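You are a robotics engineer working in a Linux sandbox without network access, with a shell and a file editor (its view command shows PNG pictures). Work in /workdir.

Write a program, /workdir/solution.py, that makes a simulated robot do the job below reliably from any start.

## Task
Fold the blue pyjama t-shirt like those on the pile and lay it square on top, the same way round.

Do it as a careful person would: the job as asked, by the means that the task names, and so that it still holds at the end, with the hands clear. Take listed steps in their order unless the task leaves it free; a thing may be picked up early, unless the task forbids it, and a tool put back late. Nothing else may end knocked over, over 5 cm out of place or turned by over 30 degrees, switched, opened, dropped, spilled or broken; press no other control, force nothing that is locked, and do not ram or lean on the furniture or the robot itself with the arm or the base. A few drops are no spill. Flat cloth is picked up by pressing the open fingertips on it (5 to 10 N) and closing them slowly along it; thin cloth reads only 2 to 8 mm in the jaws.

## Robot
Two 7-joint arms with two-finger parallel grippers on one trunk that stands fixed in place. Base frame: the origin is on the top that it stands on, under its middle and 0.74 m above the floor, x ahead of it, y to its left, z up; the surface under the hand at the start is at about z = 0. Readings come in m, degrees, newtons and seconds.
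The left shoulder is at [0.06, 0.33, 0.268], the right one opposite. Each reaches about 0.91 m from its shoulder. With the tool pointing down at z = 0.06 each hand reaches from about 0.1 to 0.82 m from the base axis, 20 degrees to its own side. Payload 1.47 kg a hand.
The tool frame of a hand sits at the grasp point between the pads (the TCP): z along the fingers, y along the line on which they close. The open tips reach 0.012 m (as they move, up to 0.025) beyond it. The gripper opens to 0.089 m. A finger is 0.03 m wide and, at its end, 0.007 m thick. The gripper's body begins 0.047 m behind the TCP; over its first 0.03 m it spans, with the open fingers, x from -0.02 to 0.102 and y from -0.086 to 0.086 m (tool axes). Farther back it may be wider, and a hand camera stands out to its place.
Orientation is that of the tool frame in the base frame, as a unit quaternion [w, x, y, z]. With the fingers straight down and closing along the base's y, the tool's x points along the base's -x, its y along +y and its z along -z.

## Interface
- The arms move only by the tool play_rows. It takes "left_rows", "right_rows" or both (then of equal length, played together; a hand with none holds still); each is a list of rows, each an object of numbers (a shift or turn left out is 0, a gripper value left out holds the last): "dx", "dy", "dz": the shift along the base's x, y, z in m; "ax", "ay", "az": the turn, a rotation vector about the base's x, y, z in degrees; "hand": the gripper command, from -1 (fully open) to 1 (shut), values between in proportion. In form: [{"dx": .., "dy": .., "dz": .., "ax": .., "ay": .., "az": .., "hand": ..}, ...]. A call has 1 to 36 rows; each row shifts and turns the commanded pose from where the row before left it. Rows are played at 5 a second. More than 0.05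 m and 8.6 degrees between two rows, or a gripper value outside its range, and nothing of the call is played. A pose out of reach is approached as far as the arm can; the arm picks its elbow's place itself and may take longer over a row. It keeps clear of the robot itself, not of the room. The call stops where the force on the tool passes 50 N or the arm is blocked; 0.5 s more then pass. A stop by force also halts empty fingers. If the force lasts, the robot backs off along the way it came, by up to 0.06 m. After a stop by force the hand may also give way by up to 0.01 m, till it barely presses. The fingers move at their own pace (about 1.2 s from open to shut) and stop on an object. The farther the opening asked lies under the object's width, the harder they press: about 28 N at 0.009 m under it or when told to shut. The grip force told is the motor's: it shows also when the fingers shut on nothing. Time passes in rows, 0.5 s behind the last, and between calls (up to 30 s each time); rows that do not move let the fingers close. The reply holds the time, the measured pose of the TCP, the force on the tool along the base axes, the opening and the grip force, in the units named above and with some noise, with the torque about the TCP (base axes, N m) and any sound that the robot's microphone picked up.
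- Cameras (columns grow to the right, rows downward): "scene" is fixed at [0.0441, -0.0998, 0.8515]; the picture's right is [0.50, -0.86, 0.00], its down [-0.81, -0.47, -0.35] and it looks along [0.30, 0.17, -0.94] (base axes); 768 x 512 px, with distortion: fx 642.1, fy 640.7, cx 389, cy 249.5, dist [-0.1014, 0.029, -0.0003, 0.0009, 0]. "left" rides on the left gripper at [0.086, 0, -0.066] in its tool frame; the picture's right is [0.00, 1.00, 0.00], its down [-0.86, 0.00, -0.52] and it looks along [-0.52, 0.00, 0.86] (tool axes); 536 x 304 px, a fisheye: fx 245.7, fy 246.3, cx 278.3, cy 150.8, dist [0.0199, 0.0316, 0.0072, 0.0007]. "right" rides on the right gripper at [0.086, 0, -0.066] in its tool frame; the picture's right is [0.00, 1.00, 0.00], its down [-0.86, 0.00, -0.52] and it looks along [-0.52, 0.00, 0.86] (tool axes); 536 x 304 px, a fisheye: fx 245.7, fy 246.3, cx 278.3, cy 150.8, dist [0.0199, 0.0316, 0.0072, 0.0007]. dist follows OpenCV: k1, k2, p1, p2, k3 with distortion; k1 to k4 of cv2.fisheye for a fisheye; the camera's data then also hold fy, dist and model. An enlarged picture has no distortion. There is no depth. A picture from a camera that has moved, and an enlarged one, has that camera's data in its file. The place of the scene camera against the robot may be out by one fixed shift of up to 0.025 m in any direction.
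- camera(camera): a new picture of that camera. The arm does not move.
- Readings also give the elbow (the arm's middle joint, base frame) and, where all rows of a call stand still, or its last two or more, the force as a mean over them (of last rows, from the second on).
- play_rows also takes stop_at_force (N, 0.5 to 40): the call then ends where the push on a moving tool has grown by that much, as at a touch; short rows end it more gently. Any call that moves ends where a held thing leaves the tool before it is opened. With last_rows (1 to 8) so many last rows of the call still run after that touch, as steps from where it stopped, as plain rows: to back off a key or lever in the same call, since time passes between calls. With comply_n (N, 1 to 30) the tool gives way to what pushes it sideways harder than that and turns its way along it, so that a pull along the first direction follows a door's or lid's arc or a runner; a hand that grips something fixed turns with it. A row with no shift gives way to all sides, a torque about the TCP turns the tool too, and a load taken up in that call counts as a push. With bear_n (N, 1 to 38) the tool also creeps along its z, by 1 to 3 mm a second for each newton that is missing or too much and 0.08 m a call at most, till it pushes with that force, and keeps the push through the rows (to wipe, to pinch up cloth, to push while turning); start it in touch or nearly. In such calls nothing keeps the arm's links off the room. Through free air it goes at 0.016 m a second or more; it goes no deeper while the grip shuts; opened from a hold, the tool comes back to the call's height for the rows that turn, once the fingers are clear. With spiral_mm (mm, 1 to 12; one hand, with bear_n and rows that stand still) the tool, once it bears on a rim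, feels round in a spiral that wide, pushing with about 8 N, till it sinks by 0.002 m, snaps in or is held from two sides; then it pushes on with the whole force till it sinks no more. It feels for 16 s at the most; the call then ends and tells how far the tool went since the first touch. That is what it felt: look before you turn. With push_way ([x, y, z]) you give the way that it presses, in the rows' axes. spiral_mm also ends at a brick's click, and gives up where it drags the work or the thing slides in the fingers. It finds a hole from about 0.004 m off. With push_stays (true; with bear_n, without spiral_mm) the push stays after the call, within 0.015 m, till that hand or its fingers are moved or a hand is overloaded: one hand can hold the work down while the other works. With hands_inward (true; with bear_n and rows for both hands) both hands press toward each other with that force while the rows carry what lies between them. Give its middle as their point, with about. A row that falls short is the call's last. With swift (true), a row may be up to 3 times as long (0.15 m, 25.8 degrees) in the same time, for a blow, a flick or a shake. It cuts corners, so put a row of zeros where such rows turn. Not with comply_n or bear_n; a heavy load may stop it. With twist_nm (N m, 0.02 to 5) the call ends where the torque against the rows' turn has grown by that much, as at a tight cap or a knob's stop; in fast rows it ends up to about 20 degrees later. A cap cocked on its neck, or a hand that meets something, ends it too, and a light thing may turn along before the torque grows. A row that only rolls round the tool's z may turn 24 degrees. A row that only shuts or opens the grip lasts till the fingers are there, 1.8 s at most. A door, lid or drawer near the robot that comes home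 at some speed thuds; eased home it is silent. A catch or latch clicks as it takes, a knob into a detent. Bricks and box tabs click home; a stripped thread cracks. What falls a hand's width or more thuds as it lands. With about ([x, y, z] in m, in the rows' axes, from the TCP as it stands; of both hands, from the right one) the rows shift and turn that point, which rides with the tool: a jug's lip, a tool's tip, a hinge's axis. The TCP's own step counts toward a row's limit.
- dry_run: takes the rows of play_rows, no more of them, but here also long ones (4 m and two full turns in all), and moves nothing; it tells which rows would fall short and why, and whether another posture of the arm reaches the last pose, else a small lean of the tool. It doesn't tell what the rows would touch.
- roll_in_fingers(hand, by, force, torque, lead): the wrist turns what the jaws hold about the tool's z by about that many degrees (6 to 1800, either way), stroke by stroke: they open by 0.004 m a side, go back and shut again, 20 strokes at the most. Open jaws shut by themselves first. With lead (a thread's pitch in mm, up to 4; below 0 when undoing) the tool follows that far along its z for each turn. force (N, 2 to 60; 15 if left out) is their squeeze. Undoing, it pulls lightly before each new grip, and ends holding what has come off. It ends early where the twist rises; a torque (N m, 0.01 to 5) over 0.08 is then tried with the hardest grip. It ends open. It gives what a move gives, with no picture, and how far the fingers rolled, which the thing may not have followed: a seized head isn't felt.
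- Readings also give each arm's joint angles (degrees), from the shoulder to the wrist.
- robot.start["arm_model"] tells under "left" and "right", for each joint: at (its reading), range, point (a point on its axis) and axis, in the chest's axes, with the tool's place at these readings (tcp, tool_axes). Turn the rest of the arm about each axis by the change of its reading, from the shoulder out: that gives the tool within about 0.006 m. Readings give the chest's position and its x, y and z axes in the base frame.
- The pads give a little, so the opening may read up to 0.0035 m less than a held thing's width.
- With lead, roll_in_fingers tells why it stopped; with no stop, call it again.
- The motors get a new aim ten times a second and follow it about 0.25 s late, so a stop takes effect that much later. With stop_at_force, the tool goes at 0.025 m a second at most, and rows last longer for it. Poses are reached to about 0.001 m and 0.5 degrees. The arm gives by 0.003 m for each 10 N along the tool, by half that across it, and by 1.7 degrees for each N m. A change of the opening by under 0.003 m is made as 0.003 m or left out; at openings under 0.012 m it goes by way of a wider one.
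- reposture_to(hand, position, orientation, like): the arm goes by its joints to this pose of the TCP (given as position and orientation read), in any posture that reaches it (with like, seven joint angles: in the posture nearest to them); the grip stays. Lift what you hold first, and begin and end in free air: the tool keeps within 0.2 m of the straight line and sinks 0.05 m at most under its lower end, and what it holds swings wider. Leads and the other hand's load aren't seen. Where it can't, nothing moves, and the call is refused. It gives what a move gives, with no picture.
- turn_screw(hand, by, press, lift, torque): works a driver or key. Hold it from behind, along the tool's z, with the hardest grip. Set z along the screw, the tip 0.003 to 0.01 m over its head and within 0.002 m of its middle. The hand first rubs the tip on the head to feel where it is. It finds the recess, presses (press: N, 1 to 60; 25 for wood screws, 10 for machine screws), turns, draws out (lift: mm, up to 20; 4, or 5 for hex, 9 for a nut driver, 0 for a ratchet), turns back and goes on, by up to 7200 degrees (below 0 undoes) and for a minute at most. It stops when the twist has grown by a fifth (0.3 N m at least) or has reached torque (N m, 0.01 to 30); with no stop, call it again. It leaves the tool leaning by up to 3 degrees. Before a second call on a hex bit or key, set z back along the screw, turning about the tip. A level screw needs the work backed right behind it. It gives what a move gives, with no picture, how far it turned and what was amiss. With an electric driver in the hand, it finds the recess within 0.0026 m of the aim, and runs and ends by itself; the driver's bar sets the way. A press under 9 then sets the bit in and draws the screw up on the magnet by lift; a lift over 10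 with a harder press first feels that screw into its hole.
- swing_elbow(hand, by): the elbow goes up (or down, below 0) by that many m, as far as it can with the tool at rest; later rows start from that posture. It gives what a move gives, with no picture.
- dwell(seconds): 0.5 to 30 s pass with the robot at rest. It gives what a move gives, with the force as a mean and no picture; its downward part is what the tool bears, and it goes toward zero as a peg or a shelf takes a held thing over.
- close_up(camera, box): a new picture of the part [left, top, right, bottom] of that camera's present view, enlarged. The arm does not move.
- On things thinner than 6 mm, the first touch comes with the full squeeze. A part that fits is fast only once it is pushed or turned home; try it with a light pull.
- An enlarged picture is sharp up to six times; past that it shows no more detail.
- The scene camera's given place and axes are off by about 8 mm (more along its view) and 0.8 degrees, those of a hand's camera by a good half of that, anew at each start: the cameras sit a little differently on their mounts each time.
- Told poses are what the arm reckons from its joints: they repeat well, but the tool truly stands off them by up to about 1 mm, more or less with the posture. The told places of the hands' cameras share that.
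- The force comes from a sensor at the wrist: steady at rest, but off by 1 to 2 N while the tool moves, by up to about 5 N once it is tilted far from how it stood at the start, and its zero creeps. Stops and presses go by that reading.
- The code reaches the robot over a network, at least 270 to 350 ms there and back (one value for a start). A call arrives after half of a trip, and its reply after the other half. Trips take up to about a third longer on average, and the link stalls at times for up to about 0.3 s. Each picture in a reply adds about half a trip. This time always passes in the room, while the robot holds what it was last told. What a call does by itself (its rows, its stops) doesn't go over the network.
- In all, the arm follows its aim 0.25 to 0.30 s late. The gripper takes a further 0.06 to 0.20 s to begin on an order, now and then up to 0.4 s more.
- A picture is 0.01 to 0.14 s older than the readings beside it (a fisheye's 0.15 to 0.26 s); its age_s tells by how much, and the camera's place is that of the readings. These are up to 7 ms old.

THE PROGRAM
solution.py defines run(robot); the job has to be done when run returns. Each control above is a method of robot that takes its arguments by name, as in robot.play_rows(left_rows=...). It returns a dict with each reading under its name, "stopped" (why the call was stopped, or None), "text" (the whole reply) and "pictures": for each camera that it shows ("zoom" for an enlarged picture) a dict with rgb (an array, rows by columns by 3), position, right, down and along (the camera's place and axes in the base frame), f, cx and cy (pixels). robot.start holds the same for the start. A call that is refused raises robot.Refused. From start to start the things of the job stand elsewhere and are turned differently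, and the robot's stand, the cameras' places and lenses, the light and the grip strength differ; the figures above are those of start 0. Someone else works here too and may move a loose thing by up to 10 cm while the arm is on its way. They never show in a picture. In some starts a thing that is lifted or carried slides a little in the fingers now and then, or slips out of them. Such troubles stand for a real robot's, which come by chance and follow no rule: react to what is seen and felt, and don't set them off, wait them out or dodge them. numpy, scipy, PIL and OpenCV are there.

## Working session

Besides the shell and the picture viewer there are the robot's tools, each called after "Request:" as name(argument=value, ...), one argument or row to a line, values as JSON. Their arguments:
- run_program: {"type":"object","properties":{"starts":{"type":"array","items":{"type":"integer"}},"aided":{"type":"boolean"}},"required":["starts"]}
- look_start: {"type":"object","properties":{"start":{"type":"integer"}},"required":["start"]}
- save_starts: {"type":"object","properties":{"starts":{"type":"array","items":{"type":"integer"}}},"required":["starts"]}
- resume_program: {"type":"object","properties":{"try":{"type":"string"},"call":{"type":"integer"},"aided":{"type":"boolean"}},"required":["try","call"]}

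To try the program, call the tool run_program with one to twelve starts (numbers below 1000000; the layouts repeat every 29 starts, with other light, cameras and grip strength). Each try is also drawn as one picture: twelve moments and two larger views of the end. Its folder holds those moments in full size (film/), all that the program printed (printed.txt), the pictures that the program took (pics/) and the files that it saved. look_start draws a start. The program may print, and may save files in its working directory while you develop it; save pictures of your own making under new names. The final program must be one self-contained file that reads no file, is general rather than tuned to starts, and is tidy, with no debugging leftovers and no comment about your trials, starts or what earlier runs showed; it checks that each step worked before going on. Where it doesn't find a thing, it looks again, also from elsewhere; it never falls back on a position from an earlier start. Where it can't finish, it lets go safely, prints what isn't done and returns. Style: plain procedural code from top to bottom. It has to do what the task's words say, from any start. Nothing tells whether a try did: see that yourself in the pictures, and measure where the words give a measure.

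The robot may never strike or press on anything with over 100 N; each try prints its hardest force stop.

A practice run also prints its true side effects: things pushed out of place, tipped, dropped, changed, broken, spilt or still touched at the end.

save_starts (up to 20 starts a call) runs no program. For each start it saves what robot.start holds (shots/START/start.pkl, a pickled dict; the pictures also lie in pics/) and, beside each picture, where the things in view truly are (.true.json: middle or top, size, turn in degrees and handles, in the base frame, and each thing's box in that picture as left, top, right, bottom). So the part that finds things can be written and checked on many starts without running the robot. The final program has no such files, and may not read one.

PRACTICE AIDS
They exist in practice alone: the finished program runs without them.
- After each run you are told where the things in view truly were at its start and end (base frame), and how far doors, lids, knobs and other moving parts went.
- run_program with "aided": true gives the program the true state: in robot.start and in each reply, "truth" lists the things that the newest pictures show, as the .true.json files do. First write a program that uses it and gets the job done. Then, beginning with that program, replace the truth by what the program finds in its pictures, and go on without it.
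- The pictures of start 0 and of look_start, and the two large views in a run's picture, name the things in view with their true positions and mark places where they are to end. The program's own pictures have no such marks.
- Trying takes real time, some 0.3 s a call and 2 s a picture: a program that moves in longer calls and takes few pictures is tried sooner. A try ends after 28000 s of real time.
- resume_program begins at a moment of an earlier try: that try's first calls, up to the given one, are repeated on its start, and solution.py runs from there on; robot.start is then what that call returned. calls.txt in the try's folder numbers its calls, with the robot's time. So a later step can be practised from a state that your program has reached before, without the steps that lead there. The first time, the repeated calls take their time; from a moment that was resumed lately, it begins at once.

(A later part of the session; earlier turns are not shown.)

View /workdir/dev/o.png

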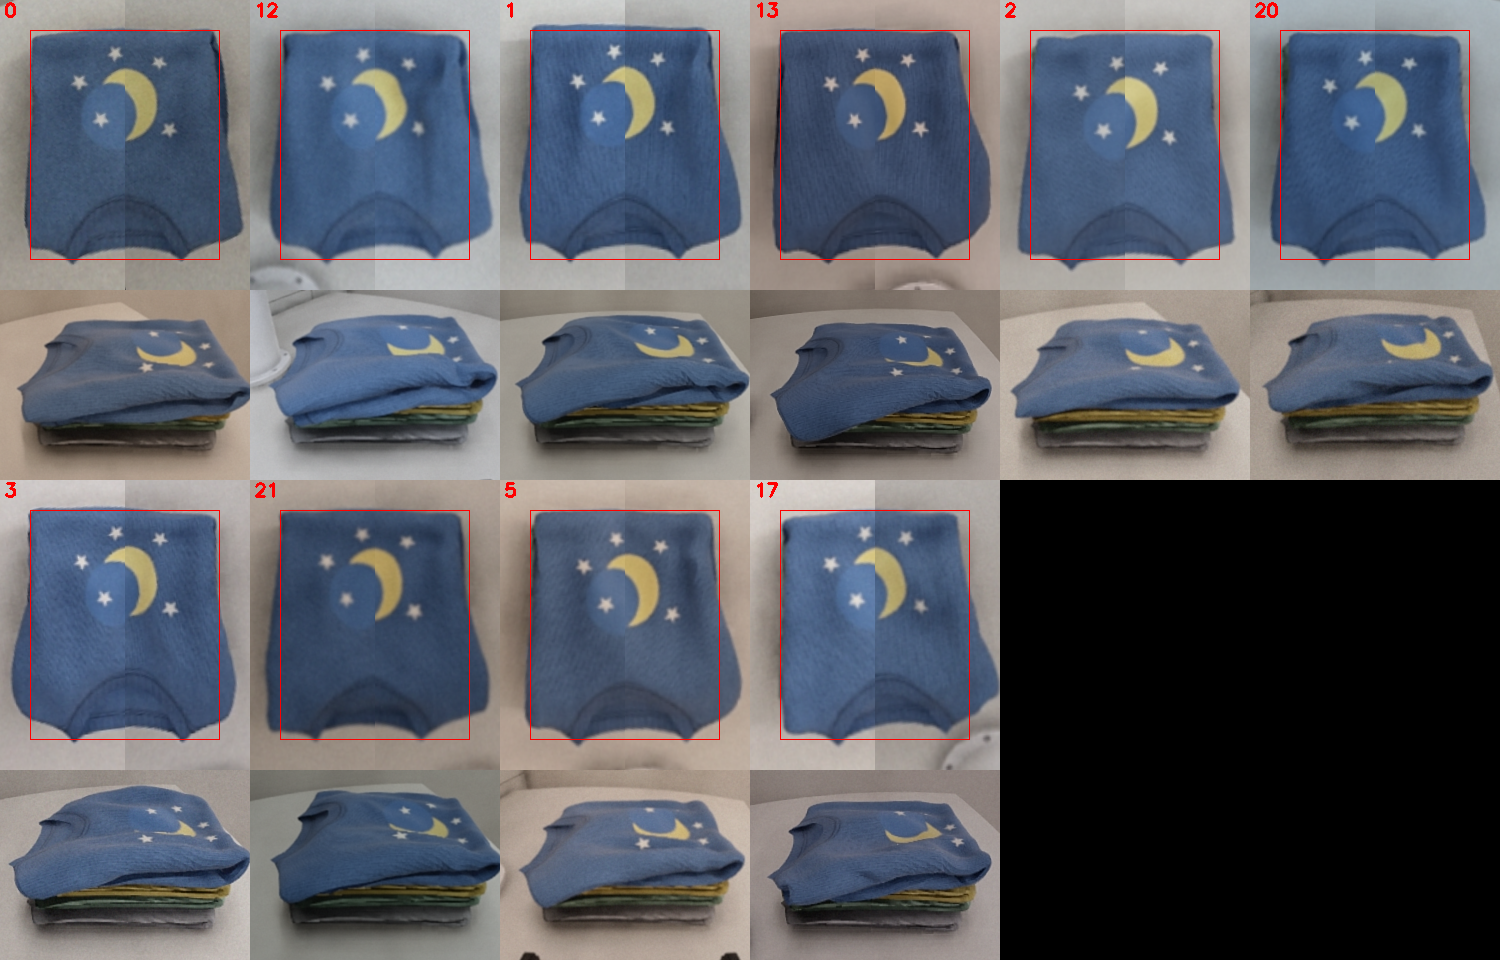

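```bash
cd /workdir; cat dev/b.sh; ls; ls dev; wc -l dev/p*.py
```

```text
#!/bin/bash
cd /workdir; cat dev/p0_head.py dev/p1_vis.py dev/p2_mot.py "$@" > solution.py; python3 -m py_compile solution.py
__pycache__
dev
pics
runs
shots
solution.py
start0
b.sh
cat.py
dbg.py
e1.py
e2.py
e3.py
e4.py
elb.py
head.py
lay.pkl
lay_tab.py
ld.py
lib.py
m0.png
m12.png
m18.png
m24.png
m6.png
mk.sh
mont.py
mot.py
o.png
o2.png
p0_head.py
p1_vis.py
p2_mot.py
reach.py
rv.py
rv2.py
t1.py
t10.py
t11.py
t12.py
t2.py
t3.py
t4.py
t5.py
t6.py
t7.py
t8.py
t9.py
vis.py
x1.py
   63 dev/p0_head.py
  328 dev/p1_vis.py
  367 dev/p2_mot.py
  758 total
```

```bash
cd /workdir; cat dev/p0_head.py dev/p2_mot.py
```

```text
"""Folds the blue t-shirt like those on the pile and lays it square on top of them.

The hand cameras measure the shirt and the pile. Each side is folded under by pinching its fold line with
both hands and draping it. The strip that is left is pinched across its middle, so that it hangs folded in
half, and is laid on the pile from the collar end on. Lengths are in metres and angles in degrees. A frame
is (x, y, heading); its heading runs from the collar to the other end.
"""
import math

import cv2
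import numpy as np
from scipy import ndimage
from scipy.optimize import least_squares
from scipy.spatial.transform import Rotation as Rot

HANDS = ("left", "right")
HAND_ON = {1: "left", -1: "right"}
UP = np.array([0.0, 0.0, 1.0])
SHOULDER = (0.06, 0.33)             # x and y of the left one
CAMERA = (0.086, 0.0, -0.066)       # a hand's camera in its tool frame
OPEN = 0.089                        # full opening of the jaws
TIP = 0.026                         # from the TCP to the tips of the shut fingers
CELL = 0.002                        # of the maps seen from above
CLOTH_Z = 0.002                     # top of the flat shirt
LAYER = 0.021                       # thickness of a folded shirt
SIDE_PINCH, CROSS_PINCH = 0.04, 0.055   # cloth gathered for a side fold and for the fold across
PRESS = dict(bear_n=7, push_way=[0, 0, -1])
TRIES = 4


# ---------------------------------------------------------------- geometry

def axes(heading):
    """Unit vectors along a heading and to its left."""
    c, s = math.cos(math.radians(heading)), math.sin(math.radians(heading))
    return np.array([c, s, 0.0]), np.array([-s, c, 0.0])


def wrapped(angle):
    return (angle + 180) % 360 - 180


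def place(frame, along, left=0.0, z=0.0):
    """Base-frame points from coordinates in a frame."""
    ahead, aside = axes(frame[2])
    along, left, z = (np.asarray(c, float)[..., None] for c in (along, left, z))
    return np.array([frame[0], frame[1], 0.0]) + along * ahead + left * aside + z * UP


def moved(frame, along, left, turn=0.0):
    x, y, _ = place(frame, along, left)
    return x, y, wrapped(frame[2] + turn)


def about(axis, angle):
    return Rot.from_rotvec(math.radians(angle) * np.asarray(axis, float))


def tool(heading, tilt=0.0):
    """Fingers down with the camera's side toward a heading, then tilted so that they point toward it."""
    return about(UP, heading) * about((0, 1, 0), -tilt) * about((1, 0, 0), 180)


# ---------------------------------------------------------------- moving
# rig holds the robot, its latest readings and the cameras' mounting errors.
# A key is a dict of hand: (position, orientation, opening); None keeps what was.

def position(rig, hand):
    return np.array(rig["now"][hand + "_position"], float)


def orientation(rig, hand):
    w, x, y, z = rig["now"][hand + "_orientation"]
    return Rot.from_quat([x, y, z, w])


def holds(rig, hand):
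    return 0.002 < rig["now"][hand + "_gripper_width"] < 0.0135


def row(shift=(0, 0, 0), turn=(0, 0, 0), opening=None):
    values = dict(zip(("dx", "dy", "dz", "ax", "ay", "az"), map(float, (*shift, *turn))))
    return values if opening is None else dict(values, hand=float(np.clip(1 - 2 * opening / OPEN, -1, 1)))


def rows_through(rig, keys, step, turn_step):
    """Rows that take the hands through the keys together."""
    last = {hand: (position(rig, hand), orientation(rig, hand)) for hand in keys[0]}
    rows = {hand: [] for hand in keys[0]}
    for key in keys:
        legs = {}
        for hand, (point, turn, opening) in key.items():
            point = last[hand][0] if point is None else np.asarray(point, float)
            turn = last[hand][1] if turn is None else turn
            legs[hand] = (point - last[hand][0], np.degrees((turn * last[hand][1].inv()).as_rotvec()), opening)
            last[hand] = (point, turn)
        count = 1 + int(max(max(np.linalg.norm(s) / step, np.linalg.norm(t) / turn_step) for s, t, _ in legs.values()))
        for hand, (shift, turn, opening) in legs.items():
            rows[hand] += [row(shift / count, turn / count, opening)] * count
    return rows


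def play(rig, rows, **options):
    """Plays rows for one or both hands; gives what cut them short, or None."""
    for first in range(0, len(next(iter(rows.values()))), 36):
        reply = rig["robot"].play_rows(**{hand + "_rows": r[first:first + 36] for hand, r in rows.items()}, **options)
        rig["now"] = reply
        trouble = reply["stopped"] or next((f"{name}: {reply[name]}" for name in reply if "out of reach" in name), None)
        if trouble:
            return trouble
    return None


def try_move(rig, keys, step=0.048):
    return play(rig, rows_through(rig, keys, step, 8.4))


def keys_left(rig, keys, origin):
    """The keys not yet passed by hands that set out from an origin."""
    def stacked(key):
        return np.concatenate([origin[hand] if key[hand][0] is None else key[hand][0] for hand in origin])

    now = np.concatenate([position(rig, hand) for hand in origin])
    points = [np.concatenate(list(origin.values()))] + [stacked(key) for key in keys]
    detours = [math.dist(a, now) + math.dist(now, b) - math.dist(a, b) for a, b in zip(points, points[1:])]
    return keys[int(np.argmin(detours)):]


def move(rig, keys, step=0.048):
    """Takes the hands through the keys; an arm that falls short raises its elbow and goes on."""
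    for _ in range(3):
        origin = {hand: position(rig, hand) for hand in keys[0]}
        trouble = try_move(rig, keys, step)
        if not trouble:
            return
        print("DBG trouble", trouble)
        if rig["now"]["stopped"]:
            break
        keys = keys_left(rig, keys, origin)
        rig["now"] = rig["robot"].swing_elbow(hand=trouble.split()[0], by=0.15)
    raise RuntimeError(f"a move was cut short ({trouble})")


def in_reach(rig, keys):
    rows = rows_through(rig, keys, 1.0, 180.0)
    return "fall short" not in rig["robot"].dry_run(**{hand + "_rows": r for hand, r in rows.items()})["text"]


def reposture(rig, side, point, turn):
    """Takes a hand to a pose by the joints, into the posture with the elbow on top; tells whether it could."""
    wrist, facing = point - 0.2 * turn.apply(UP), turn.apply([1, 0, 0])
    bearing = math.degrees(math.atan2(wrist[1] - side * SHOULDER[1], wrist[0] - SHOULDER[0]))
    roll = wrapped(math.degrees(math.atan2(facing[1], facing[0])) - bearing)
    x, y, z, w = map(float, turn.as_quat())
    try:
        rig["now"] = rig["robot"].reposture_to(hand=HAND_ON[side], position=list(map(float, point)), orientation=[w, x, y, z],
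                                               like=[-side * bearing, 0, 0, 115, 0, 65, side * roll])
    except rig["robot"].Refused as refusal:
        print("DBG refused", refusal)
        return False
    return not rig["now"]["stopped"]


def pinch(rig, hands, opening, way):
    """Presses the open fingertips on the cloth and gathers it along a way, while the leading finger stands still."""
    trouble = play(rig, {hand: [row()] * 5 for hand in hands}, **PRESS)
    widths = [*np.linspace(opening, 0.014, int(round((opening - 0.014) / 0.005)) + 1), 0.004, 0.004, 0.004]
    rows = [row(way * (before - width) / 2, opening=width if width > 0.01 else 0) for before, width in zip(widths, widths[1:])]
    trouble = trouble or play(rig, {hand: rows for hand in hands}, **PRESS)
    return not trouble and all(holds(rig, hand) for hand in hands)


def release(rig, hands, opening, way):
    """Opens slowly while moving along a way, so that the gathered cloth lies down, and lifts the hands off."""
    stages = ((0.004, 0.001, 0.38), (0.008, 0.002, 0.7), (0.012, 0.006, 1), (0.02, 0.025, 1), (0.02, 0.07, 1))
    move(rig, [{hand: (position(rig, hand) + ahead * way + rise * UP, None, share * opening) for hand in hands}
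               for ahead, rise, share in stages])


# ---------------------------------------------------------------- looking

def look(rig, hands=HANDS):
    pics = [labelled(rig["robot"].camera(camera=hand)["pictures"][hand], hand) for hand in hands]
    return [remounted(pic, rig["mounts"][pic["hand"]]) for pic in pics]


def over(frame, z, heading):
    """A hand's pose with its camera above a frame, the fingers out of the way and the elbow kept forward."""
    turn = about((0, 1, 0), 15) * tool(heading, 22)
    return np.array([max(frame[0], 0.33), frame[1], z + 0.35]) - turn.apply(CAMERA), turn, OPEN


def survey(rig):
    """Looks from several sides, finds how the cameras sit, and measures the shirt and the pile."""
    for extra in (0.0, 0.04, -0.04):
        rig["mounts"] = {hand: np.zeros(6) for hand in HANDS}
        pics = look(rig)
        for side in (1, -1):
            point = np.array([0.48, 0.17 * side, 0.28 + extra])
            if not reposture(rig, side, point, tool(0)):
                move(rig, [{HAND_ON[side]: (point, tool(heading), None)} for heading in (-90 * side, 0)])
        pics += look(rig)
        middle = (find(pics, "shirt", CLOTH_Z) or (0, 0))[1]
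        move(rig, [{HAND_ON[s]: ((0.38, middle + s * (0.28 + extra), 0.32), tool(-90 * s, 36), OPEN) for s in (1, -1)}])
        pics += look(rig)
        near = find(pics, "pile", 0.05)
        for side in (1, -1):
            if near is None:
                move(rig, [{HAND_ON[side]: over((0.35, 0.48 * side), 0.05, -90 * side)}])
                pics += look(rig, [HAND_ON[side]])
                near = find(pics, "pile", 0.05)
        if near is None:
            continue
        side = 1 if near[1] > 0 else -1
        move(rig, [{HAND_ON[side]: over(near, 0.05, -90 * side),
                    HAND_ON[-side]: ((0.45, -0.15 * side, 0.3), tool(30 * side, 15), OPEN)}])
        pics += look(rig)
        mounts = calibrate(pics)
        if mounts is None:
            continue
        pics = [remounted(pic, mounts[pic["hand"]]) for pic in pics]
        shirt, pile = measure_shirt(pics), measure_pile(pics)
        if shirt and pile:
            rig["mounts"] = mounts
            return shirt, pile
    raise RuntimeError("the flat shirt and the pile were not both found")


def still_there(rig, shirt):
    """Whether the shirt lies where it is thought to. A doubt that a look from above has cleared isn't raised again."""
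    doubted = shirt.pop("doubted", None)
    if not has_moved(look(rig), shirt):
        return True
    print("DBG doubt")
    if doubted and math.dist(doubted[:2], shirt["frame"][:2]) < 0.005:
        return True
    shirt["doubted"] = shirt["frame"]
    return False


def overlook(rig, shirt):
    """Looks at the shirt from above its hem and follows it to where it now lies."""
    frame = shirt["frame"]
    move(rig, [{HAND_ON[s]: (place(frame, shirt["hem"] - 0.07, 0.15 * s, 0.26), tool(frame[2]), OPEN) for s in (1, -1)}])
    pics = look(rig)
    shirt["frame"] = locate(pics, shirt)
    return pics


# ---------------------------------------------------------------- folding

INSET = [0.0, -0.0055]
PAR = dict(lift=0.15, tilt=0, order=(1, -1), carry=0.025)


def fold_line(shirt, pile, side):
    """The two points (along, left) of a side's fold line that are pinched: at the hem and at the shoulder.

    The line closes in toward the hem, because the folds open a little there while the shirt hangs.
    """
    at_hem, at_shoulder = side * (pile["width"] / 2 - INSET[0]), side * (pile["width"] / 2 - INSET[1])
    return (shirt["hem"] - 0.02, at_hem), (np.interp(at_shoulder, *shirt["top_edge"]) + 0.025, at_shoulder)


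def drape(rig, shirt, side):
    """Lifts the pinched fold line till the side hangs free, and sets it down outward so that the side lies under."""
    ahead, aside = axes(shirt["frame"][2])
    down = tool(shirt["frame"][2])
    held = {hand: position(rig, hand) * (1, 1, 0) for hand in HANDS}
    lift = PAR["lift"]

    def key(inward, z, tilt=0.0):
        turn = about(ahead, -side * tilt)
        return {hand: (held[hand] - side * inward * aside + (z - TIP) * UP + turn.apply(TIP * UP), turn * down, None)
                for hand in HANDS}

    trouble = try_move(rig, [key(0.95 * lift, lift + TIP, PAR["tilt"])], 0.02)
    trouble = try_move(rig, [key(0.004, 0.042), key(0, 0.036)], 0.015) or trouble
    if trouble:
        print("DBG drape trouble", trouble)
        move(rig, [key(0, 0.036)], 0.015)
    release(rig, HANDS, SIDE_PINCH, side * aside)


def fold_side(rig, shirt, pile, side):
    """Folds one side of the shirt, with its sleeve, under."""
    hem, shoulder = fold_line(shirt, pile, side)
    along, left = grid(reach_of(shirt["mask"]))
    line = hem[1] + (shoulder[1] - hem[1]) * (along - hem[0]) / (shoulder[0] - hem[0])
    folded = shirt["mask"] & (side * (line - left) > 0.003)
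    for _ in range(TRIES):
        spots = {HAND_ON[side]: place(shirt["frame"], *hem), HAND_ON[-side]: place(shirt["frame"], *shoulder)}
        down, inward = tool(shirt["frame"][2]), -side * axes(shirt["frame"][2])[1]
        move(rig, [{hand: (spot + 0.13 * UP, down, SIDE_PINCH) for hand, spot in spots.items()}])
        reposture(rig, -side, spots[HAND_ON[-side]] + 0.13 * UP, down)
        move(rig, [{hand: (spot + 0.08 * UP, down, None) for hand, spot in spots.items()}])
        if not still_there(rig, shirt):
            move(rig, [{hand: (spot + 0.13 * UP, None, None) for hand, spot in spots.items()}])
            overlook(rig, shirt)
            continue
        move(rig, [{hand: (spot + 0.033 * UP, None, None) for hand, spot in spots.items()}])
        if not pinch(rig, HANDS, SIDE_PINCH, inward):
            print("DBG pinch failed", rig["now"]["text"])
            release(rig, HANDS, SIDE_PINCH, -inward)
            overlook(rig, shirt)
            continue
        drape(rig, shirt, side)
        result = dict(shirt, mask=folded)
        off = misfit(overlook(rig, result), result)
        print("DBG fold misfit %.3f" % off, np.round(result["frame"], 4))
        if off < 0.02:
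            shirt.update(result, z=0.007)
            return
    raise RuntimeError(f"the shirt's {HAND_ON[side]} side is not folded under")


# ---------------------------------------------------------------- stacking

def carrying_key(hold, point, heading, leans, opening=None):
    """Both hands with the middle of the held fold at a point; they lean about the fold, fingers to the collar's end."""
    aside = axes(heading)[1]
    key = {}
    for side, lean in zip((hold["side"], -hold["side"]), leans):
        turn = about(aside, lean)
        tilt = 0 if side == hold["side"] else 45  # the far hand reaches across at a slant
        key[HAND_ON[side]] = (point + side * hold["apart"] * aside + turn.apply(TIP * UP),
                              turn * tool(heading + 90 * hold["side"], tilt), opening)
    return key


def laying_keys(hold, pile, leans):
    """From hanging over the pile's collar end to lying on the pile."""
    frame, hang = pile["frame"], hold["length"] - CROSS_PINCH / 2
    first, last = (50, leans[0]), (min(20, leans[1] + 18), leans[1])
    between = tuple((2 * a + b) / 3 for a, b in zip(first, last))
    stages = ((0, hang + 0.03, first), (-0.012, hang + 0.005, first), (0.09, hang - 0.1, between),
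              (hang - 0.012, 0.031, last), (hang, 0.023, last), (hang + 0.022, 0.045, last))
    return [carrying_key(hold, place(frame, along - hold["length"] / 2, 0, pile["top"] + rise), frame[2], lean)
            for along, rise, lean in stages]


def plan_laying(rig, hold, pile, lead_in):
    """The way onto the pile, with the first lean of the far hand that both arms can follow throughout."""
    for leans in ((35, 15), (35, 0), (25, -10), (15, -18), (0, -26), (0, -34)):
        keys = lead_in(leans) + laying_keys(hold, pile, leans)
        if in_reach(rig, keys):
            print("DBG leans", leans)
            return keys[:-1]
        print("DBG no", leans, rig["robot"].dry_run(**{h + "_rows": r for h, r in rows_through(rig, keys, 1.0, 180.0).items()})["text"][:300])
    raise RuntimeError("the pile is out of reach")


def HOOK(rig, tag):
    pass


def stack(rig, shirt, pile):
    """Picks the strip up across its middle and lays it, folded in half, on the pile."""
    side = 1 if pile["frame"][1] > 0 else -1
    shoulders = np.interp(pile["width"] / 2, *shirt["top_edge"])
    fold = np.clip((shirt["hem"] + shoulders) / 2, *(shirt["collar"] + pile["length"] + np.array([0.004, 0.02])))
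    hold = dict(side=side, apart=pile["width"] / 2 - 0.024, length=fold - shirt["collar"] - 0.003)
    for _ in range(TRIES):
        frame = shirt["frame"]
        wide = dict(hold, apart=0.145)
        ready = carrying_key(wide, place(frame, fold + 0.1, 0, 0.17), frame[2], (0, 0), CROSS_PINCH)
        move(rig, [ready])
        for arm in (1, -1):
            reposture(rig, arm, *ready[HAND_ON[arm]][:2])
        move(rig, [carrying_key(hold, place(frame, fold, 0, 0.08), frame[2], (0, 0), CROSS_PINCH)])
        if still_there(rig, shirt):
            move(rig, [carrying_key(hold, place(frame, fold, 0, 0.012), frame[2], (0, 0))])
            if pinch(rig, HANDS, CROSS_PINCH, axes(frame[2])[0]):
                break
            print("DBG pinch failed", rig["now"]["text"])
            release(rig, HANDS, CROSS_PINCH, -axes(frame[2])[0])
        move(rig, [ready])
        overlook(rig, shirt)
    else:
        raise RuntimeError("the strip could not be picked up")
    high = pile["top"] + hold["length"] + 0.002

    def lead_in(leans):
        lifted = place(frame, fold + 0.105, 0.03 * side, high)
        goal = place(pile["frame"], -hold["length"] / 2, 0, high)
        via = np.array([max(0.34, goal[0]), (lifted[1] + goal[1]) / 2, high])
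        return [carrying_key(hold, place(frame, fold + 0.085, 0, 0.12), frame[2], (10, 0)),
                carrying_key(hold, lifted, frame[2], (35, 0)),
                carrying_key(hold, via, frame[2] + wrapped(pile["frame"][2] - frame[2]) / 2, (50, leans[0] / 2))]

    keys = plan_laying(rig, hold, pile, lead_in)
    move(rig, keys[:2], 0.025); HOOK(rig, "lifted"); move(rig, keys[2:4], PAR["carry"]); HOOK(rig, "over")
    for _ in range(TRIES):
        seen = locate(look(rig), pile)
        print("DBG pile now", np.round(np.array(seen) - pile["frame"], 4))
        if math.dist(seen[:2], pile["frame"][:2]) < 0.01 and abs(wrapped(seen[2] - pile["frame"][2])) < 3:
            break
        pile["frame"] = seen
        keys = plan_laying(rig, hold, pile, lambda leans: [])
        move(rig, keys[:1], 0.025)
    move(rig, keys[-4:], 0.015)
    release(rig, HANDS, CROSS_PINCH - 0.005, axes(pile["frame"][2])[0])
    far = HAND_ON[-side]
    move(rig, [{HAND_ON[side]: (position(rig, HAND_ON[side]) + 0.05 * UP, None, OPEN),
                far: (position(rig, far) + 0.03 * UP - 0.1 * side * axes(pile["frame"][2])[1], None, OPEN)},
               {HAND_ON[side]: over(moved(pile["frame"], 0.08, 0.09 * side), pile["top"], 90 * side),
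                far: ((0.42, -0.05 * side, 0.26), tool(90 * side, 45), OPEN)}])


def inspect(rig, pile):
    """Measures the folded shirt against the pile."""
    side = 1 if pile["frame"][1] > 0 else -1
    pics = look(rig, [HAND_ON[side]])
    move(rig, [{HAND_ON[side]: over(moved(pile["frame"], 0.1, -0.09 * side), pile["top"], 90 * side)}])
    pics += look(rig, [HAND_ON[side]])
    box = measure_box(main_blob(silhouette(pics, pile["frame"], pile["top"])))
    print("DBG box", {k: round(float(v), 3) for k, v in box.items()}, "pile %.3f %.3f top %.3f" % (pile["length"], pile["width"], pile["top"]))


def run(robot):
    rig = dict(robot=robot, now=robot.start)
    try:
        shirt, pile = survey(rig)
        print("DBG", np.round(shirt["frame"], 4), np.round(pile["frame"], 4))
        for side in PAR["order"]:
            fold_side(rig, shirt, pile, side)
        stack(rig, shirt, pile)
        inspect(rig, pile)
    except (RuntimeError, robot.Refused) as trouble:
        print("Not done:", trouble)
```

```bash
cd /workdir; cat dev/p1_vis.py; cat dev/x1.py dev/dbg.py; cat dev/rv2.py
```

```text
# ---------------------------------------------------------------- pictures

def project(pic, points):
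    """Pixel columns and rows of base-frame points in a hand camera's picture."""
    way = np.asarray(points, float) - pic["position"]
    x, y, z = way @ pic["right"], way @ pic["down"], way @ pic["along"]
    radius = np.maximum(np.hypot(x, y), 1e-9)
    angle = np.arctan2(radius, z)
    scale = angle * np.polyval([*pic["dist"][::-1], 1], angle**2) / radius
    return pic["f"] * x * scale + pic["cx"], pic["fy"] * y * scale + pic["cy"]


def rays(pic, pixels):
    """Lines of sight of pixels, as their (right, down, along) parts."""
    lens = np.array([[pic["f"], 0, pic["cx"]], [0, pic["fy"], pic["cy"]], [0, 0, 1.0]])
    xy = cv2.fisheye.undistortPoints(np.asarray(pixels, float).reshape(-1, 1, 2), lens, pic["dist"])
    return np.c_[xy.reshape(-1, 2), np.ones(len(xy))]


def on_plane(pic, sight, z):
    way = sight @ np.array([pic["right"], pic["down"], pic["along"]])
    return pic["position"] + way * ((z - pic["position"][2]) / np.minimum(way[:, 2], -1e-3))[:, None]


def remounted(pic, error):
    """The picture with its camera shifted and turned by a mounting error (camera axes; m and rad)."""
    told = np.array([pic["right"], pic["down"], pic["along"]])
    true = Rot.from_rotvec(error[3:]).as_matrix().T @ told
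    return dict(pic, position=pic["position"] + error[:3] @ told, right=true[0], down=true[1], along=true[2])


def blobs(mask, seeds, least):
    """The parts of a mask that hold enough seed pixels."""
    count, label = cv2.connectedComponents(mask.astype(np.uint8))
    good = np.bincount(label[seeds & mask], minlength=count) >= least
    good[0] = False
    return good[label]


def grown(mask, pixels):
    return cv2.dilate(mask.astype(np.uint8), np.ones((2 * pixels + 1,) * 2, np.uint8)) > 0


def labelled(pic, hand):
    """The picture with its pixels sorted: blue shirt, yellow top of the pile, and dark things that may hide them."""
    rgb = cv2.GaussianBlur(pic["rgb"].astype(np.float32), (0, 0), 0.8)
    high, low = rgb.max(2), rgb.min(2)
    pale = (low > 0.72 * high) & (low > 0.7 * np.percentile(low, 98))
    white = np.median(rgb[pale], 0) if pale.sum() > 200 else np.full(3, np.percentile(high, 98))
    r, g, b = np.moveaxis(rgb / white, 2, 0)
    bright = np.maximum(np.maximum(r, g), b)
    blueness = (b - r) / (b + r + 0.08)
    warmth = (np.minimum(r, g) - b) / (np.minimum(r, g) + b + 0.08)
    blue = blobs(((blueness > 0.12) & (bright > 0.42)) | ((blueness > 0.19) & (bright > 0.2)), blueness > 0.19, 150)
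    blue = ndimage.binary_fill_holes(blue)
    yellow = ndimage.binary_fill_holes(blobs((warmth > 0.1) & (bright > 0.35), warmth > 0.14, 150))
    hidden = grown(ndimage.binary_opening(bright < 0.3, np.ones((3, 3))), 4)
    hidden[:2] = hidden[-2:] = hidden[:, :2] = hidden[:, -2:] = True
    rest = ~blue & ~hidden
    scraps = rest & ~blobs(rest, rest, 5000)  # bits of the print, cut off by a finger or the picture's edge
    camera = {key: np.asarray(pic[key], float) for key in ("position", "right", "down", "along", "dist")}
    return dict(pic, **camera, hand=hand, bright=bright, shirt=blue, pile=yellow & ~blue & ~scraps,
                hides={"shirt": hidden | scraps, "pile": hidden | scraps | grown(blue, 4)})


def edge_distance(mask):
    """Signed distance to a mask's edge, below zero inside."""
    return np.where(mask, 0.5 - ndimage.distance_transform_edt(mask), ndimage.distance_transform_edt(~mask) - 0.5)


def sample(image, u, v, outside=None):
    mode = "nearest" if outside is None else "constant"
    return ndimage.map_coordinates(np.asarray(image, np.float32), [v, u], order=1, mode=mode, cval=outside or 0)


def outline_views(pics, what):
    """For each picture that shows enough of a thing's outline: lines of sight to it, and distance maps."""
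    views = []
    for pic in pics:
        hidden = pic["hides"][what]
        v, u = np.nonzero(pic[what] & ~ndimage.binary_erosion(pic[what]) & ~hidden)
        if len(u) < 80:
            continue
        distance = ndimage.gaussian_filter(edge_distance(pic[what]), 0.8).astype(np.float32)
        slope_v, slope_u = np.gradient(distance)
        u, v = u[::max(1, len(u) // 120)], v[::max(1, len(u) // 120)]
        pixels = np.c_[u - distance[v, u] * slope_u[v, u], v - distance[v, u] * slope_v[v, u]]
        views.append(dict(pic=pic, sight=rays(pic, pixels), distance=distance,
                          free=ndimage.distance_transform_edt(~hidden).astype(np.float32)))
    return views


def disagreement(views, cameras, z):
    """How far each view's outline, laid on the plane z, is from the others' (pixels), and where that can be told."""
    points = [on_plane(camera, view["sight"], z) for view, camera in zip(views, cameras)]
    gaps, usable = [], []
    for i, (view, camera) in enumerate(zip(views, cameras)):
        u, v = project(camera, np.vstack(points[:i] + points[i + 1:]))
        gaps.append(sample(view["distance"], u, v))
        usable.append(sample(view["free"], u, v, 0) > np.abs(gaps[-1]) + 2)
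    return np.concatenate(gaps), np.concatenate(usable)


def calibrate(pics):
    """The mounting errors of the hand cameras that make all views of the flat shirt agree; None if they can't."""
    views = outline_views(pics, "shirt")
    if len(views) < 4:
        return None
    spread = np.tile([0.005, 0.005, 0.006, 0.009, 0.009, 0.009], 2)

    def errors(x):
        return dict(zip(HANDS, (x * spread).reshape(2, 6)))

    def gaps(x):
        return disagreement(views, [remounted(v["pic"], errors(x)[v["pic"]["hand"]]) for v in views], CLOTH_Z)

    x = np.zeros(12)
    for scale in (0.4, 0.14):
        usable = gaps(x)[1]
        x = least_squares(lambda x: np.r_[gaps(x)[0][usable] * 0.2, x], x, loss="soft_l1", f_scale=scale, max_nfev=8).x
    gap, usable = gaps(x)
    if usable.sum() < 300 or np.percentile(np.abs(gap[usable]), 80) > 1.2 or np.abs(x).max() > 4.5:
        return None
    return errors(x)


# ---------------------------------------------------------------- maps seen from above

def ticks(reach):
    count = int(round(reach / CELL))
    return np.arange(-count, count + 1) * CELL


def reach_of(mask):
    return mask.shape[0] // 2 * CELL


def grid(reach):
    """Coordinates (along, left) of a map's cells: its rows run along the frame, its columns to the left."""
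    return np.meshgrid(ticks(reach), ticks(reach), indexing="ij")


def blended(pics, what, frame, z, reach, value):
    """A value of the pictures laid on the plane z round a frame, near and steep views counting most."""
    points = place(frame, *grid(reach), z)
    total, weights = np.zeros(points.shape[:2]), np.full(points.shape[:2], 1e-6)
    for pic in pics:
        u, v = (c.astype(np.float32) for c in project(pic, points))
        seen = cv2.remap((~pic["hides"][what] | pic[what]).astype(np.float32), u, v, cv2.INTER_NEAREST)
        height, distance = pic["position"][2] - z, np.linalg.norm(points - pic["position"], axis=-1)
        weight = seen * (height > 0.45 * distance) * height**2 / distance**6
        total += weight * cv2.remap(value(pic).astype(np.float32), u, v, cv2.INTER_LINEAR)
        weights += weight
    return (total / weights).astype(np.float32)


def top_view(pics, what, frame, z, reach):
    """Map round a frame: 1 on the thing, -1 beside it, 0 where unseen."""
    return blended(pics, what, frame, z, reach, lambda pic: 2.0 * pic[what] - 1)


def silhouette(pics, frame, z):
    """Map of a thick folded shirt that rests at the height z: what no view from above shows to be beside it."""
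    views = np.array([top_view([pic], "shirt", frame, z, 0.26) for pic in pics])
    return np.where((views == 0).all(0), 0, np.where(views == 0, 1, views).min(0))


def main_blob(view):
    """The largest piece of a map, without specks and holes."""
    label, count = ndimage.label(ndimage.binary_opening(view > 0, iterations=2))
    if count == 0:
        return label > 0
    core = label == 1 + np.argmax(np.bincount(label.ravel())[1:])
    return ndimage.binary_fill_holes((view > 0) & ndimage.binary_dilation(core, iterations=4))


def area(mask):
    return mask.sum() * CELL**2


def cells(mask):
    """Coordinates (along, left) of a mask's cells."""
    return (np.argwhere(mask) - mask.shape[0] // 2) * CELL


def borders(mask):
    """Per row of a mask: its place, and the mask's upper and lower limit along that row."""
    rows = np.nonzero(mask.any(1))[0]
    at = ticks(reach_of(mask))
    return at[rows], at[-1 - mask[rows, ::-1].argmax(1)] + CELL / 2, at[mask[rows].argmax(1)] - CELL / 2


def fully_seen(view, mask):
    rim = grown(mask, 3) & ~mask
    return mask.any() and np.mean(view[rim] == 0) < 0.08 and not (mask[[0, -1]].any() or mask[:, [0, -1]].any())


def mirror_heading(mask):
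    """The heading, within the frame, of the line about which a shape is most nearly symmetric."""
    points = cells(mask)[::7]
    middle, image = points.mean(0), mask.astype(np.float32)

    def overlap(angle):
        side = axes(angle)[1][:2]
        mirrored = points - 2 * np.outer((points - middle) @ side, side)
        return sample(image, *(mirrored / CELL + mask.shape[0] // 2).T[::-1], 0).mean()

    best = max(np.arange(-90, 90, 2.0), key=overlap)
    return max(best + np.arange(-2, 2.1, 0.2), key=overlap)


def misfit(pics, thing):
    """How far a thing, as far as it is seen, sticks out of its expected outline or falls short of it."""
    mask = thing["mask"]
    view = top_view(pics, thing["what"], thing["frame"], thing["z"], reach_of(mask))
    distance = edge_distance(mask) * CELL
    on, off = (ndimage.binary_opening(sign * view > 0.5, iterations=2) for sign in (1, -1))
    return max(distance[on].max(initial=0), -distance[off].min(initial=0))


def locate(pics, thing):
    """The frame, near the last one, in which a thing's expected outline fits the pictures best."""
    view = top_view(pics, thing["what"], thing["frame"], thing["z"], reach_of(thing["mask"]) + 0.13)
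    view = cv2.GaussianBlur(view, (0, 0), 1.0)
    shape, points = thing["mask"].astype(np.float32), cells(thing["mask"])[::3]
    middle = shape.shape[0] // 2

    def score(guess):
        at = place(guess, *points.T)[:, :2] / CELL + view.shape[0] // 2
        return sample(view, at[:, 1], at[:, 0], 0).mean() - 0.01 * math.hypot(*guess[:2]) - 1e-4 * abs(guess[2])

    guesses = [np.zeros(3)]
    for turn in range(-32, 33, 4):
        turned = cv2.warpAffine(shape, cv2.getRotationMatrix2D((middle, middle), turn, 1), shape.shape)
        scores = cv2.matchTemplate(view, turned, cv2.TM_CCORR)
        best = np.array(np.unravel_index(scores.argmax(), scores.shape))
        guesses.append(np.r_[(best - scores.shape[0] // 2) * CELL, turn])
    guess = max(guesses, key=score)
    for size in (2, 1, 0.5, 0.25):
        steps = size * np.array([(a * CELL, b * CELL, c) for a in (0, -1, 1) for b in (0, -1, 1) for c in (0, -1, 1)])
        for _ in range(2):
            guess = max(guess + steps, key=score)
    return moved(thing["frame"], *guess)


def has_moved(pics, thing):
    x, y, heading = locate(pics, thing)
    return math.dist((x, y), thing["frame"][:2]) > 0.012 or abs(wrapped(heading - thing["frame"][2])) > 3


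def find(pics, what, z):
    """Roughly where a thing lies in front of the robot, as a frame; None if too little of it is seen."""
    ahead = (0.3, 0.0, 0.0)
    mask = main_blob(top_view(pics, what, ahead, z, 0.7))
    return moved(ahead, *cells(mask).mean(0)) if area(mask) > 0.006 else None


def measure_shirt(pics):
    """The flat shirt: its frame, outline and the places of its hem and collar; None unless all of it is seen."""
    frame = find(pics, "shirt", CLOTH_Z)
    if frame is None:
        return None
    view = top_view(pics, "shirt", frame, CLOTH_Z, 0.4)
    mask = main_blob(view)
    if area(mask) < 0.04 or not fully_seen(view, mask):
        return None
    frame = moved(frame, *cells(mask).mean(0), mirror_heading(mask))
    along, left, right = borders(main_blob(top_view(pics, "shirt", frame, CLOTH_Z, 0.34)))
    if along[np.argmax(left - right)] > 0:  # the sleeves are at the collar's end
        frame = moved(frame, 0, 0, 180)
    mask = main_blob(top_view(pics, "shirt", frame, CLOTH_Z, 0.34))
    across, hem, top = borders(mask.T)
    return dict(what="shirt", frame=frame, z=CLOTH_Z, mask=mask, hem=np.median(hem[np.abs(across) < 0.1]),
                collar=top.min(), top_edge=(across, top))


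def collar_score(pics, frame, z):
    """How much the near end of a folded shirt looks like a collar: a notch in the outline and dark seams."""
    mask = main_blob(top_view(pics, "pile", frame, z, 0.18))
    across, _, near = borders(mask.T)
    half = across.max()
    notch = np.median(near[np.abs(across) < 0.25 * half]) - near[np.abs(across) < 0.85 * half].min()
    shade = blended(pics, "pile", frame, z, 0.18, lambda pic: pic["bright"] - cv2.GaussianBlur(pic["bright"], (0, 0), 4))
    along, left = grid(0.18)
    zone = ndimage.binary_erosion(mask, iterations=6) & (along < near.min() + 0.08) & (np.abs(left) < 0.5 * half)
    return notch + (-0.25 * np.percentile(shade[zone], 3) if zone.any() else 0)


def measure_pile(pics):
    """The pile's top shirt: its frame, outline, sizes and height; None unless all of it is seen."""
    views = outline_views(pics, "pile")
    if len(views) < 2:
        return None

    def spread(z):
        gap, usable = disagreement(views, [view["pic"] for view in views], z)
        return np.minimum(np.abs(gap[usable]), 6).mean() if usable.sum() > 60 else 9

    z = min(np.arange(0.01, 0.16, 0.002), key=spread)
    frame = find(pics, "pile", z)
    if frame is None or spread(z) > 2.5:
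        return None
    view = top_view(pics, "pile", frame, z, 0.22)
    mask = main_blob(view)
    if area(mask) < 0.015 or not fully_seen(view, mask):
        return None
    turn = cv2.minAreaRect(cells(mask).astype(np.float32))[2]
    frame = max((moved(frame, *cells(mask).mean(0), turn + quarter) for quarter in range(0, 360, 90)),
                key=lambda option: collar_score(pics, option, z))
    for _ in range(2):
        box = measure_box(main_blob(top_view(pics, "pile", frame, z, 0.18)))
        frame = moved(frame, (box["far"] + box["near"]) / 2, box["middle"], box["turn"])
    return dict(what="pile", frame=frame, z=z, mask=main_blob(top_view(pics, "pile", frame, z, 0.18)),
                length=box["far"] - box["near"], width=box["width"], top=z + LAYER / 2)


def measure_box(mask):
    """The ends, width, middle line and turn of a folded shirt's outline, and how far it juts out of that box."""
    along, left, right = borders(mask)
    across, far, near = borders(mask.T)
    sides = (along > along[0] + 0.03) & (along < along[-1] - 0.015)
    slope, middle = np.polyfit(along[sides], (left + right)[sides] / 2, 1)
    width, end = np.median((left - right)[sides]), np.median(far)
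    aside = np.maximum(left - slope * along - middle, slope * along + middle - right) - width / 2
    return dict(near=near.min(), far=end, width=width, middle=middle, turn=math.degrees(math.atan(slope)),
                juts=max(aside.max(), (far + slope * (across - middle)).max() - end))



_survey = survey
def survey(rig):
    shirt, pile = _survey(rig)
    pile["width"] = 0.178
    v = layout_of(pile) % 6
    hem, sh, par = [(.0945, .0945, {}), (.089, .0945, {}), (.089, .0945, dict(tilt=25)), (.092, .098, dict(lift=.145)), (.089, .0945, dict(order=(-1, 1))), (.092, .0945, dict(lift=.135, tilt=25))][v]
    INSET[:] = .089 - hem, .089 - sh; PAR.update(par)
    print("V", v, hem, sh, par)
    return shirt, pile

HOOK = truth
_stack = stack
def stack(rig, shirt, pile):
    a, l, r = borders(main_blob(top_view(look(rig), "shirt", shirt["frame"], 0.01, 0.34)))
    print("strip", np.round(np.interp(shirt["hem"] - np.arange(.02, .42, .096), a, l - r), 3)); truth(rig, "strip")
    _stack(rig, shirt, pile)

_inspect = inspect
def inspect(rig, pile):
    _inspect(rig, pile)
    f = pile["frame"]
    move(rig, [{"left": (position(rig, "left") + (0.03, 0.2, 0), None, None)}])
    try_move(rig, [{"right": (place(f, 0, -0.22, 0.1), tool(f[2] + 90, 75), None)}])
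    truth(rig, "end"); look(rig, ["right"])

_print = print
def print(*a, **k):
    with open("out.txt", "a") as f: _print(*a, file=f)
    if str(a[0]).startswith("Not"): _print(*a)


_play = play
def play(rig, rows, **options):
    t = _play(rig, rows, **options)
    r = rig["now"]
    with open("log.txt", "a") as f:
        f.write("%.1f %s " % (r["clock"], t) + " | ".join("%s p%s w%.4f F%s q%s e%s" % (h[0], np.round(r[h + "_position"], 3), r[h + "_gripper_width"], r[h + "_force"], np.round(r[h + "_joint angles"]).astype(int), np.round(r[h + "_elbow"], 2)) for h in HANDS) + "\n")
    return t
exec(open('dev/rv.py').read().split("if __name__")[0])
ims=[]; res=0.001
for s in map(int,sys.argv[2:]):
    d='runs/%03d_start%d'%(int(sys.argv[1]),s); ps=calibrated(d); fr=lay[s%29]
    L=[p for p in ps if p['hand']=='left' and p['position'][2]>0.38 and p['n']>40][:2]
    a,b=(rect(p,fr,0.068,.145,-.145,.125,res)[:290,:250] for p in L)
    im=np.hstack([a[:,:125],b[:,125:]])
    cv2.rectangle(im,(int((.125-.0945)/res),int((.145-.1145)/res)),(int((.125+.0945)/res),int((.145+.1145)/res)),(255,0,0),1); cv2.putText(im,str(s),(4,16),0,0.6,(255,0,0),2)
    side=[p for p in ps if p['hand']=='right'][-1]['rgb'][0:190,150:400]
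    ims.append(np.vstack([im,side]))
while len(ims)%6: ims.append(np.zeros_like(ims[0]))
cv2.imwrite('dev/o.png',np.vstack([np.hstack(ims[i:i+6]) for i in range(0,len(ims),6)])[...,::-1])
```

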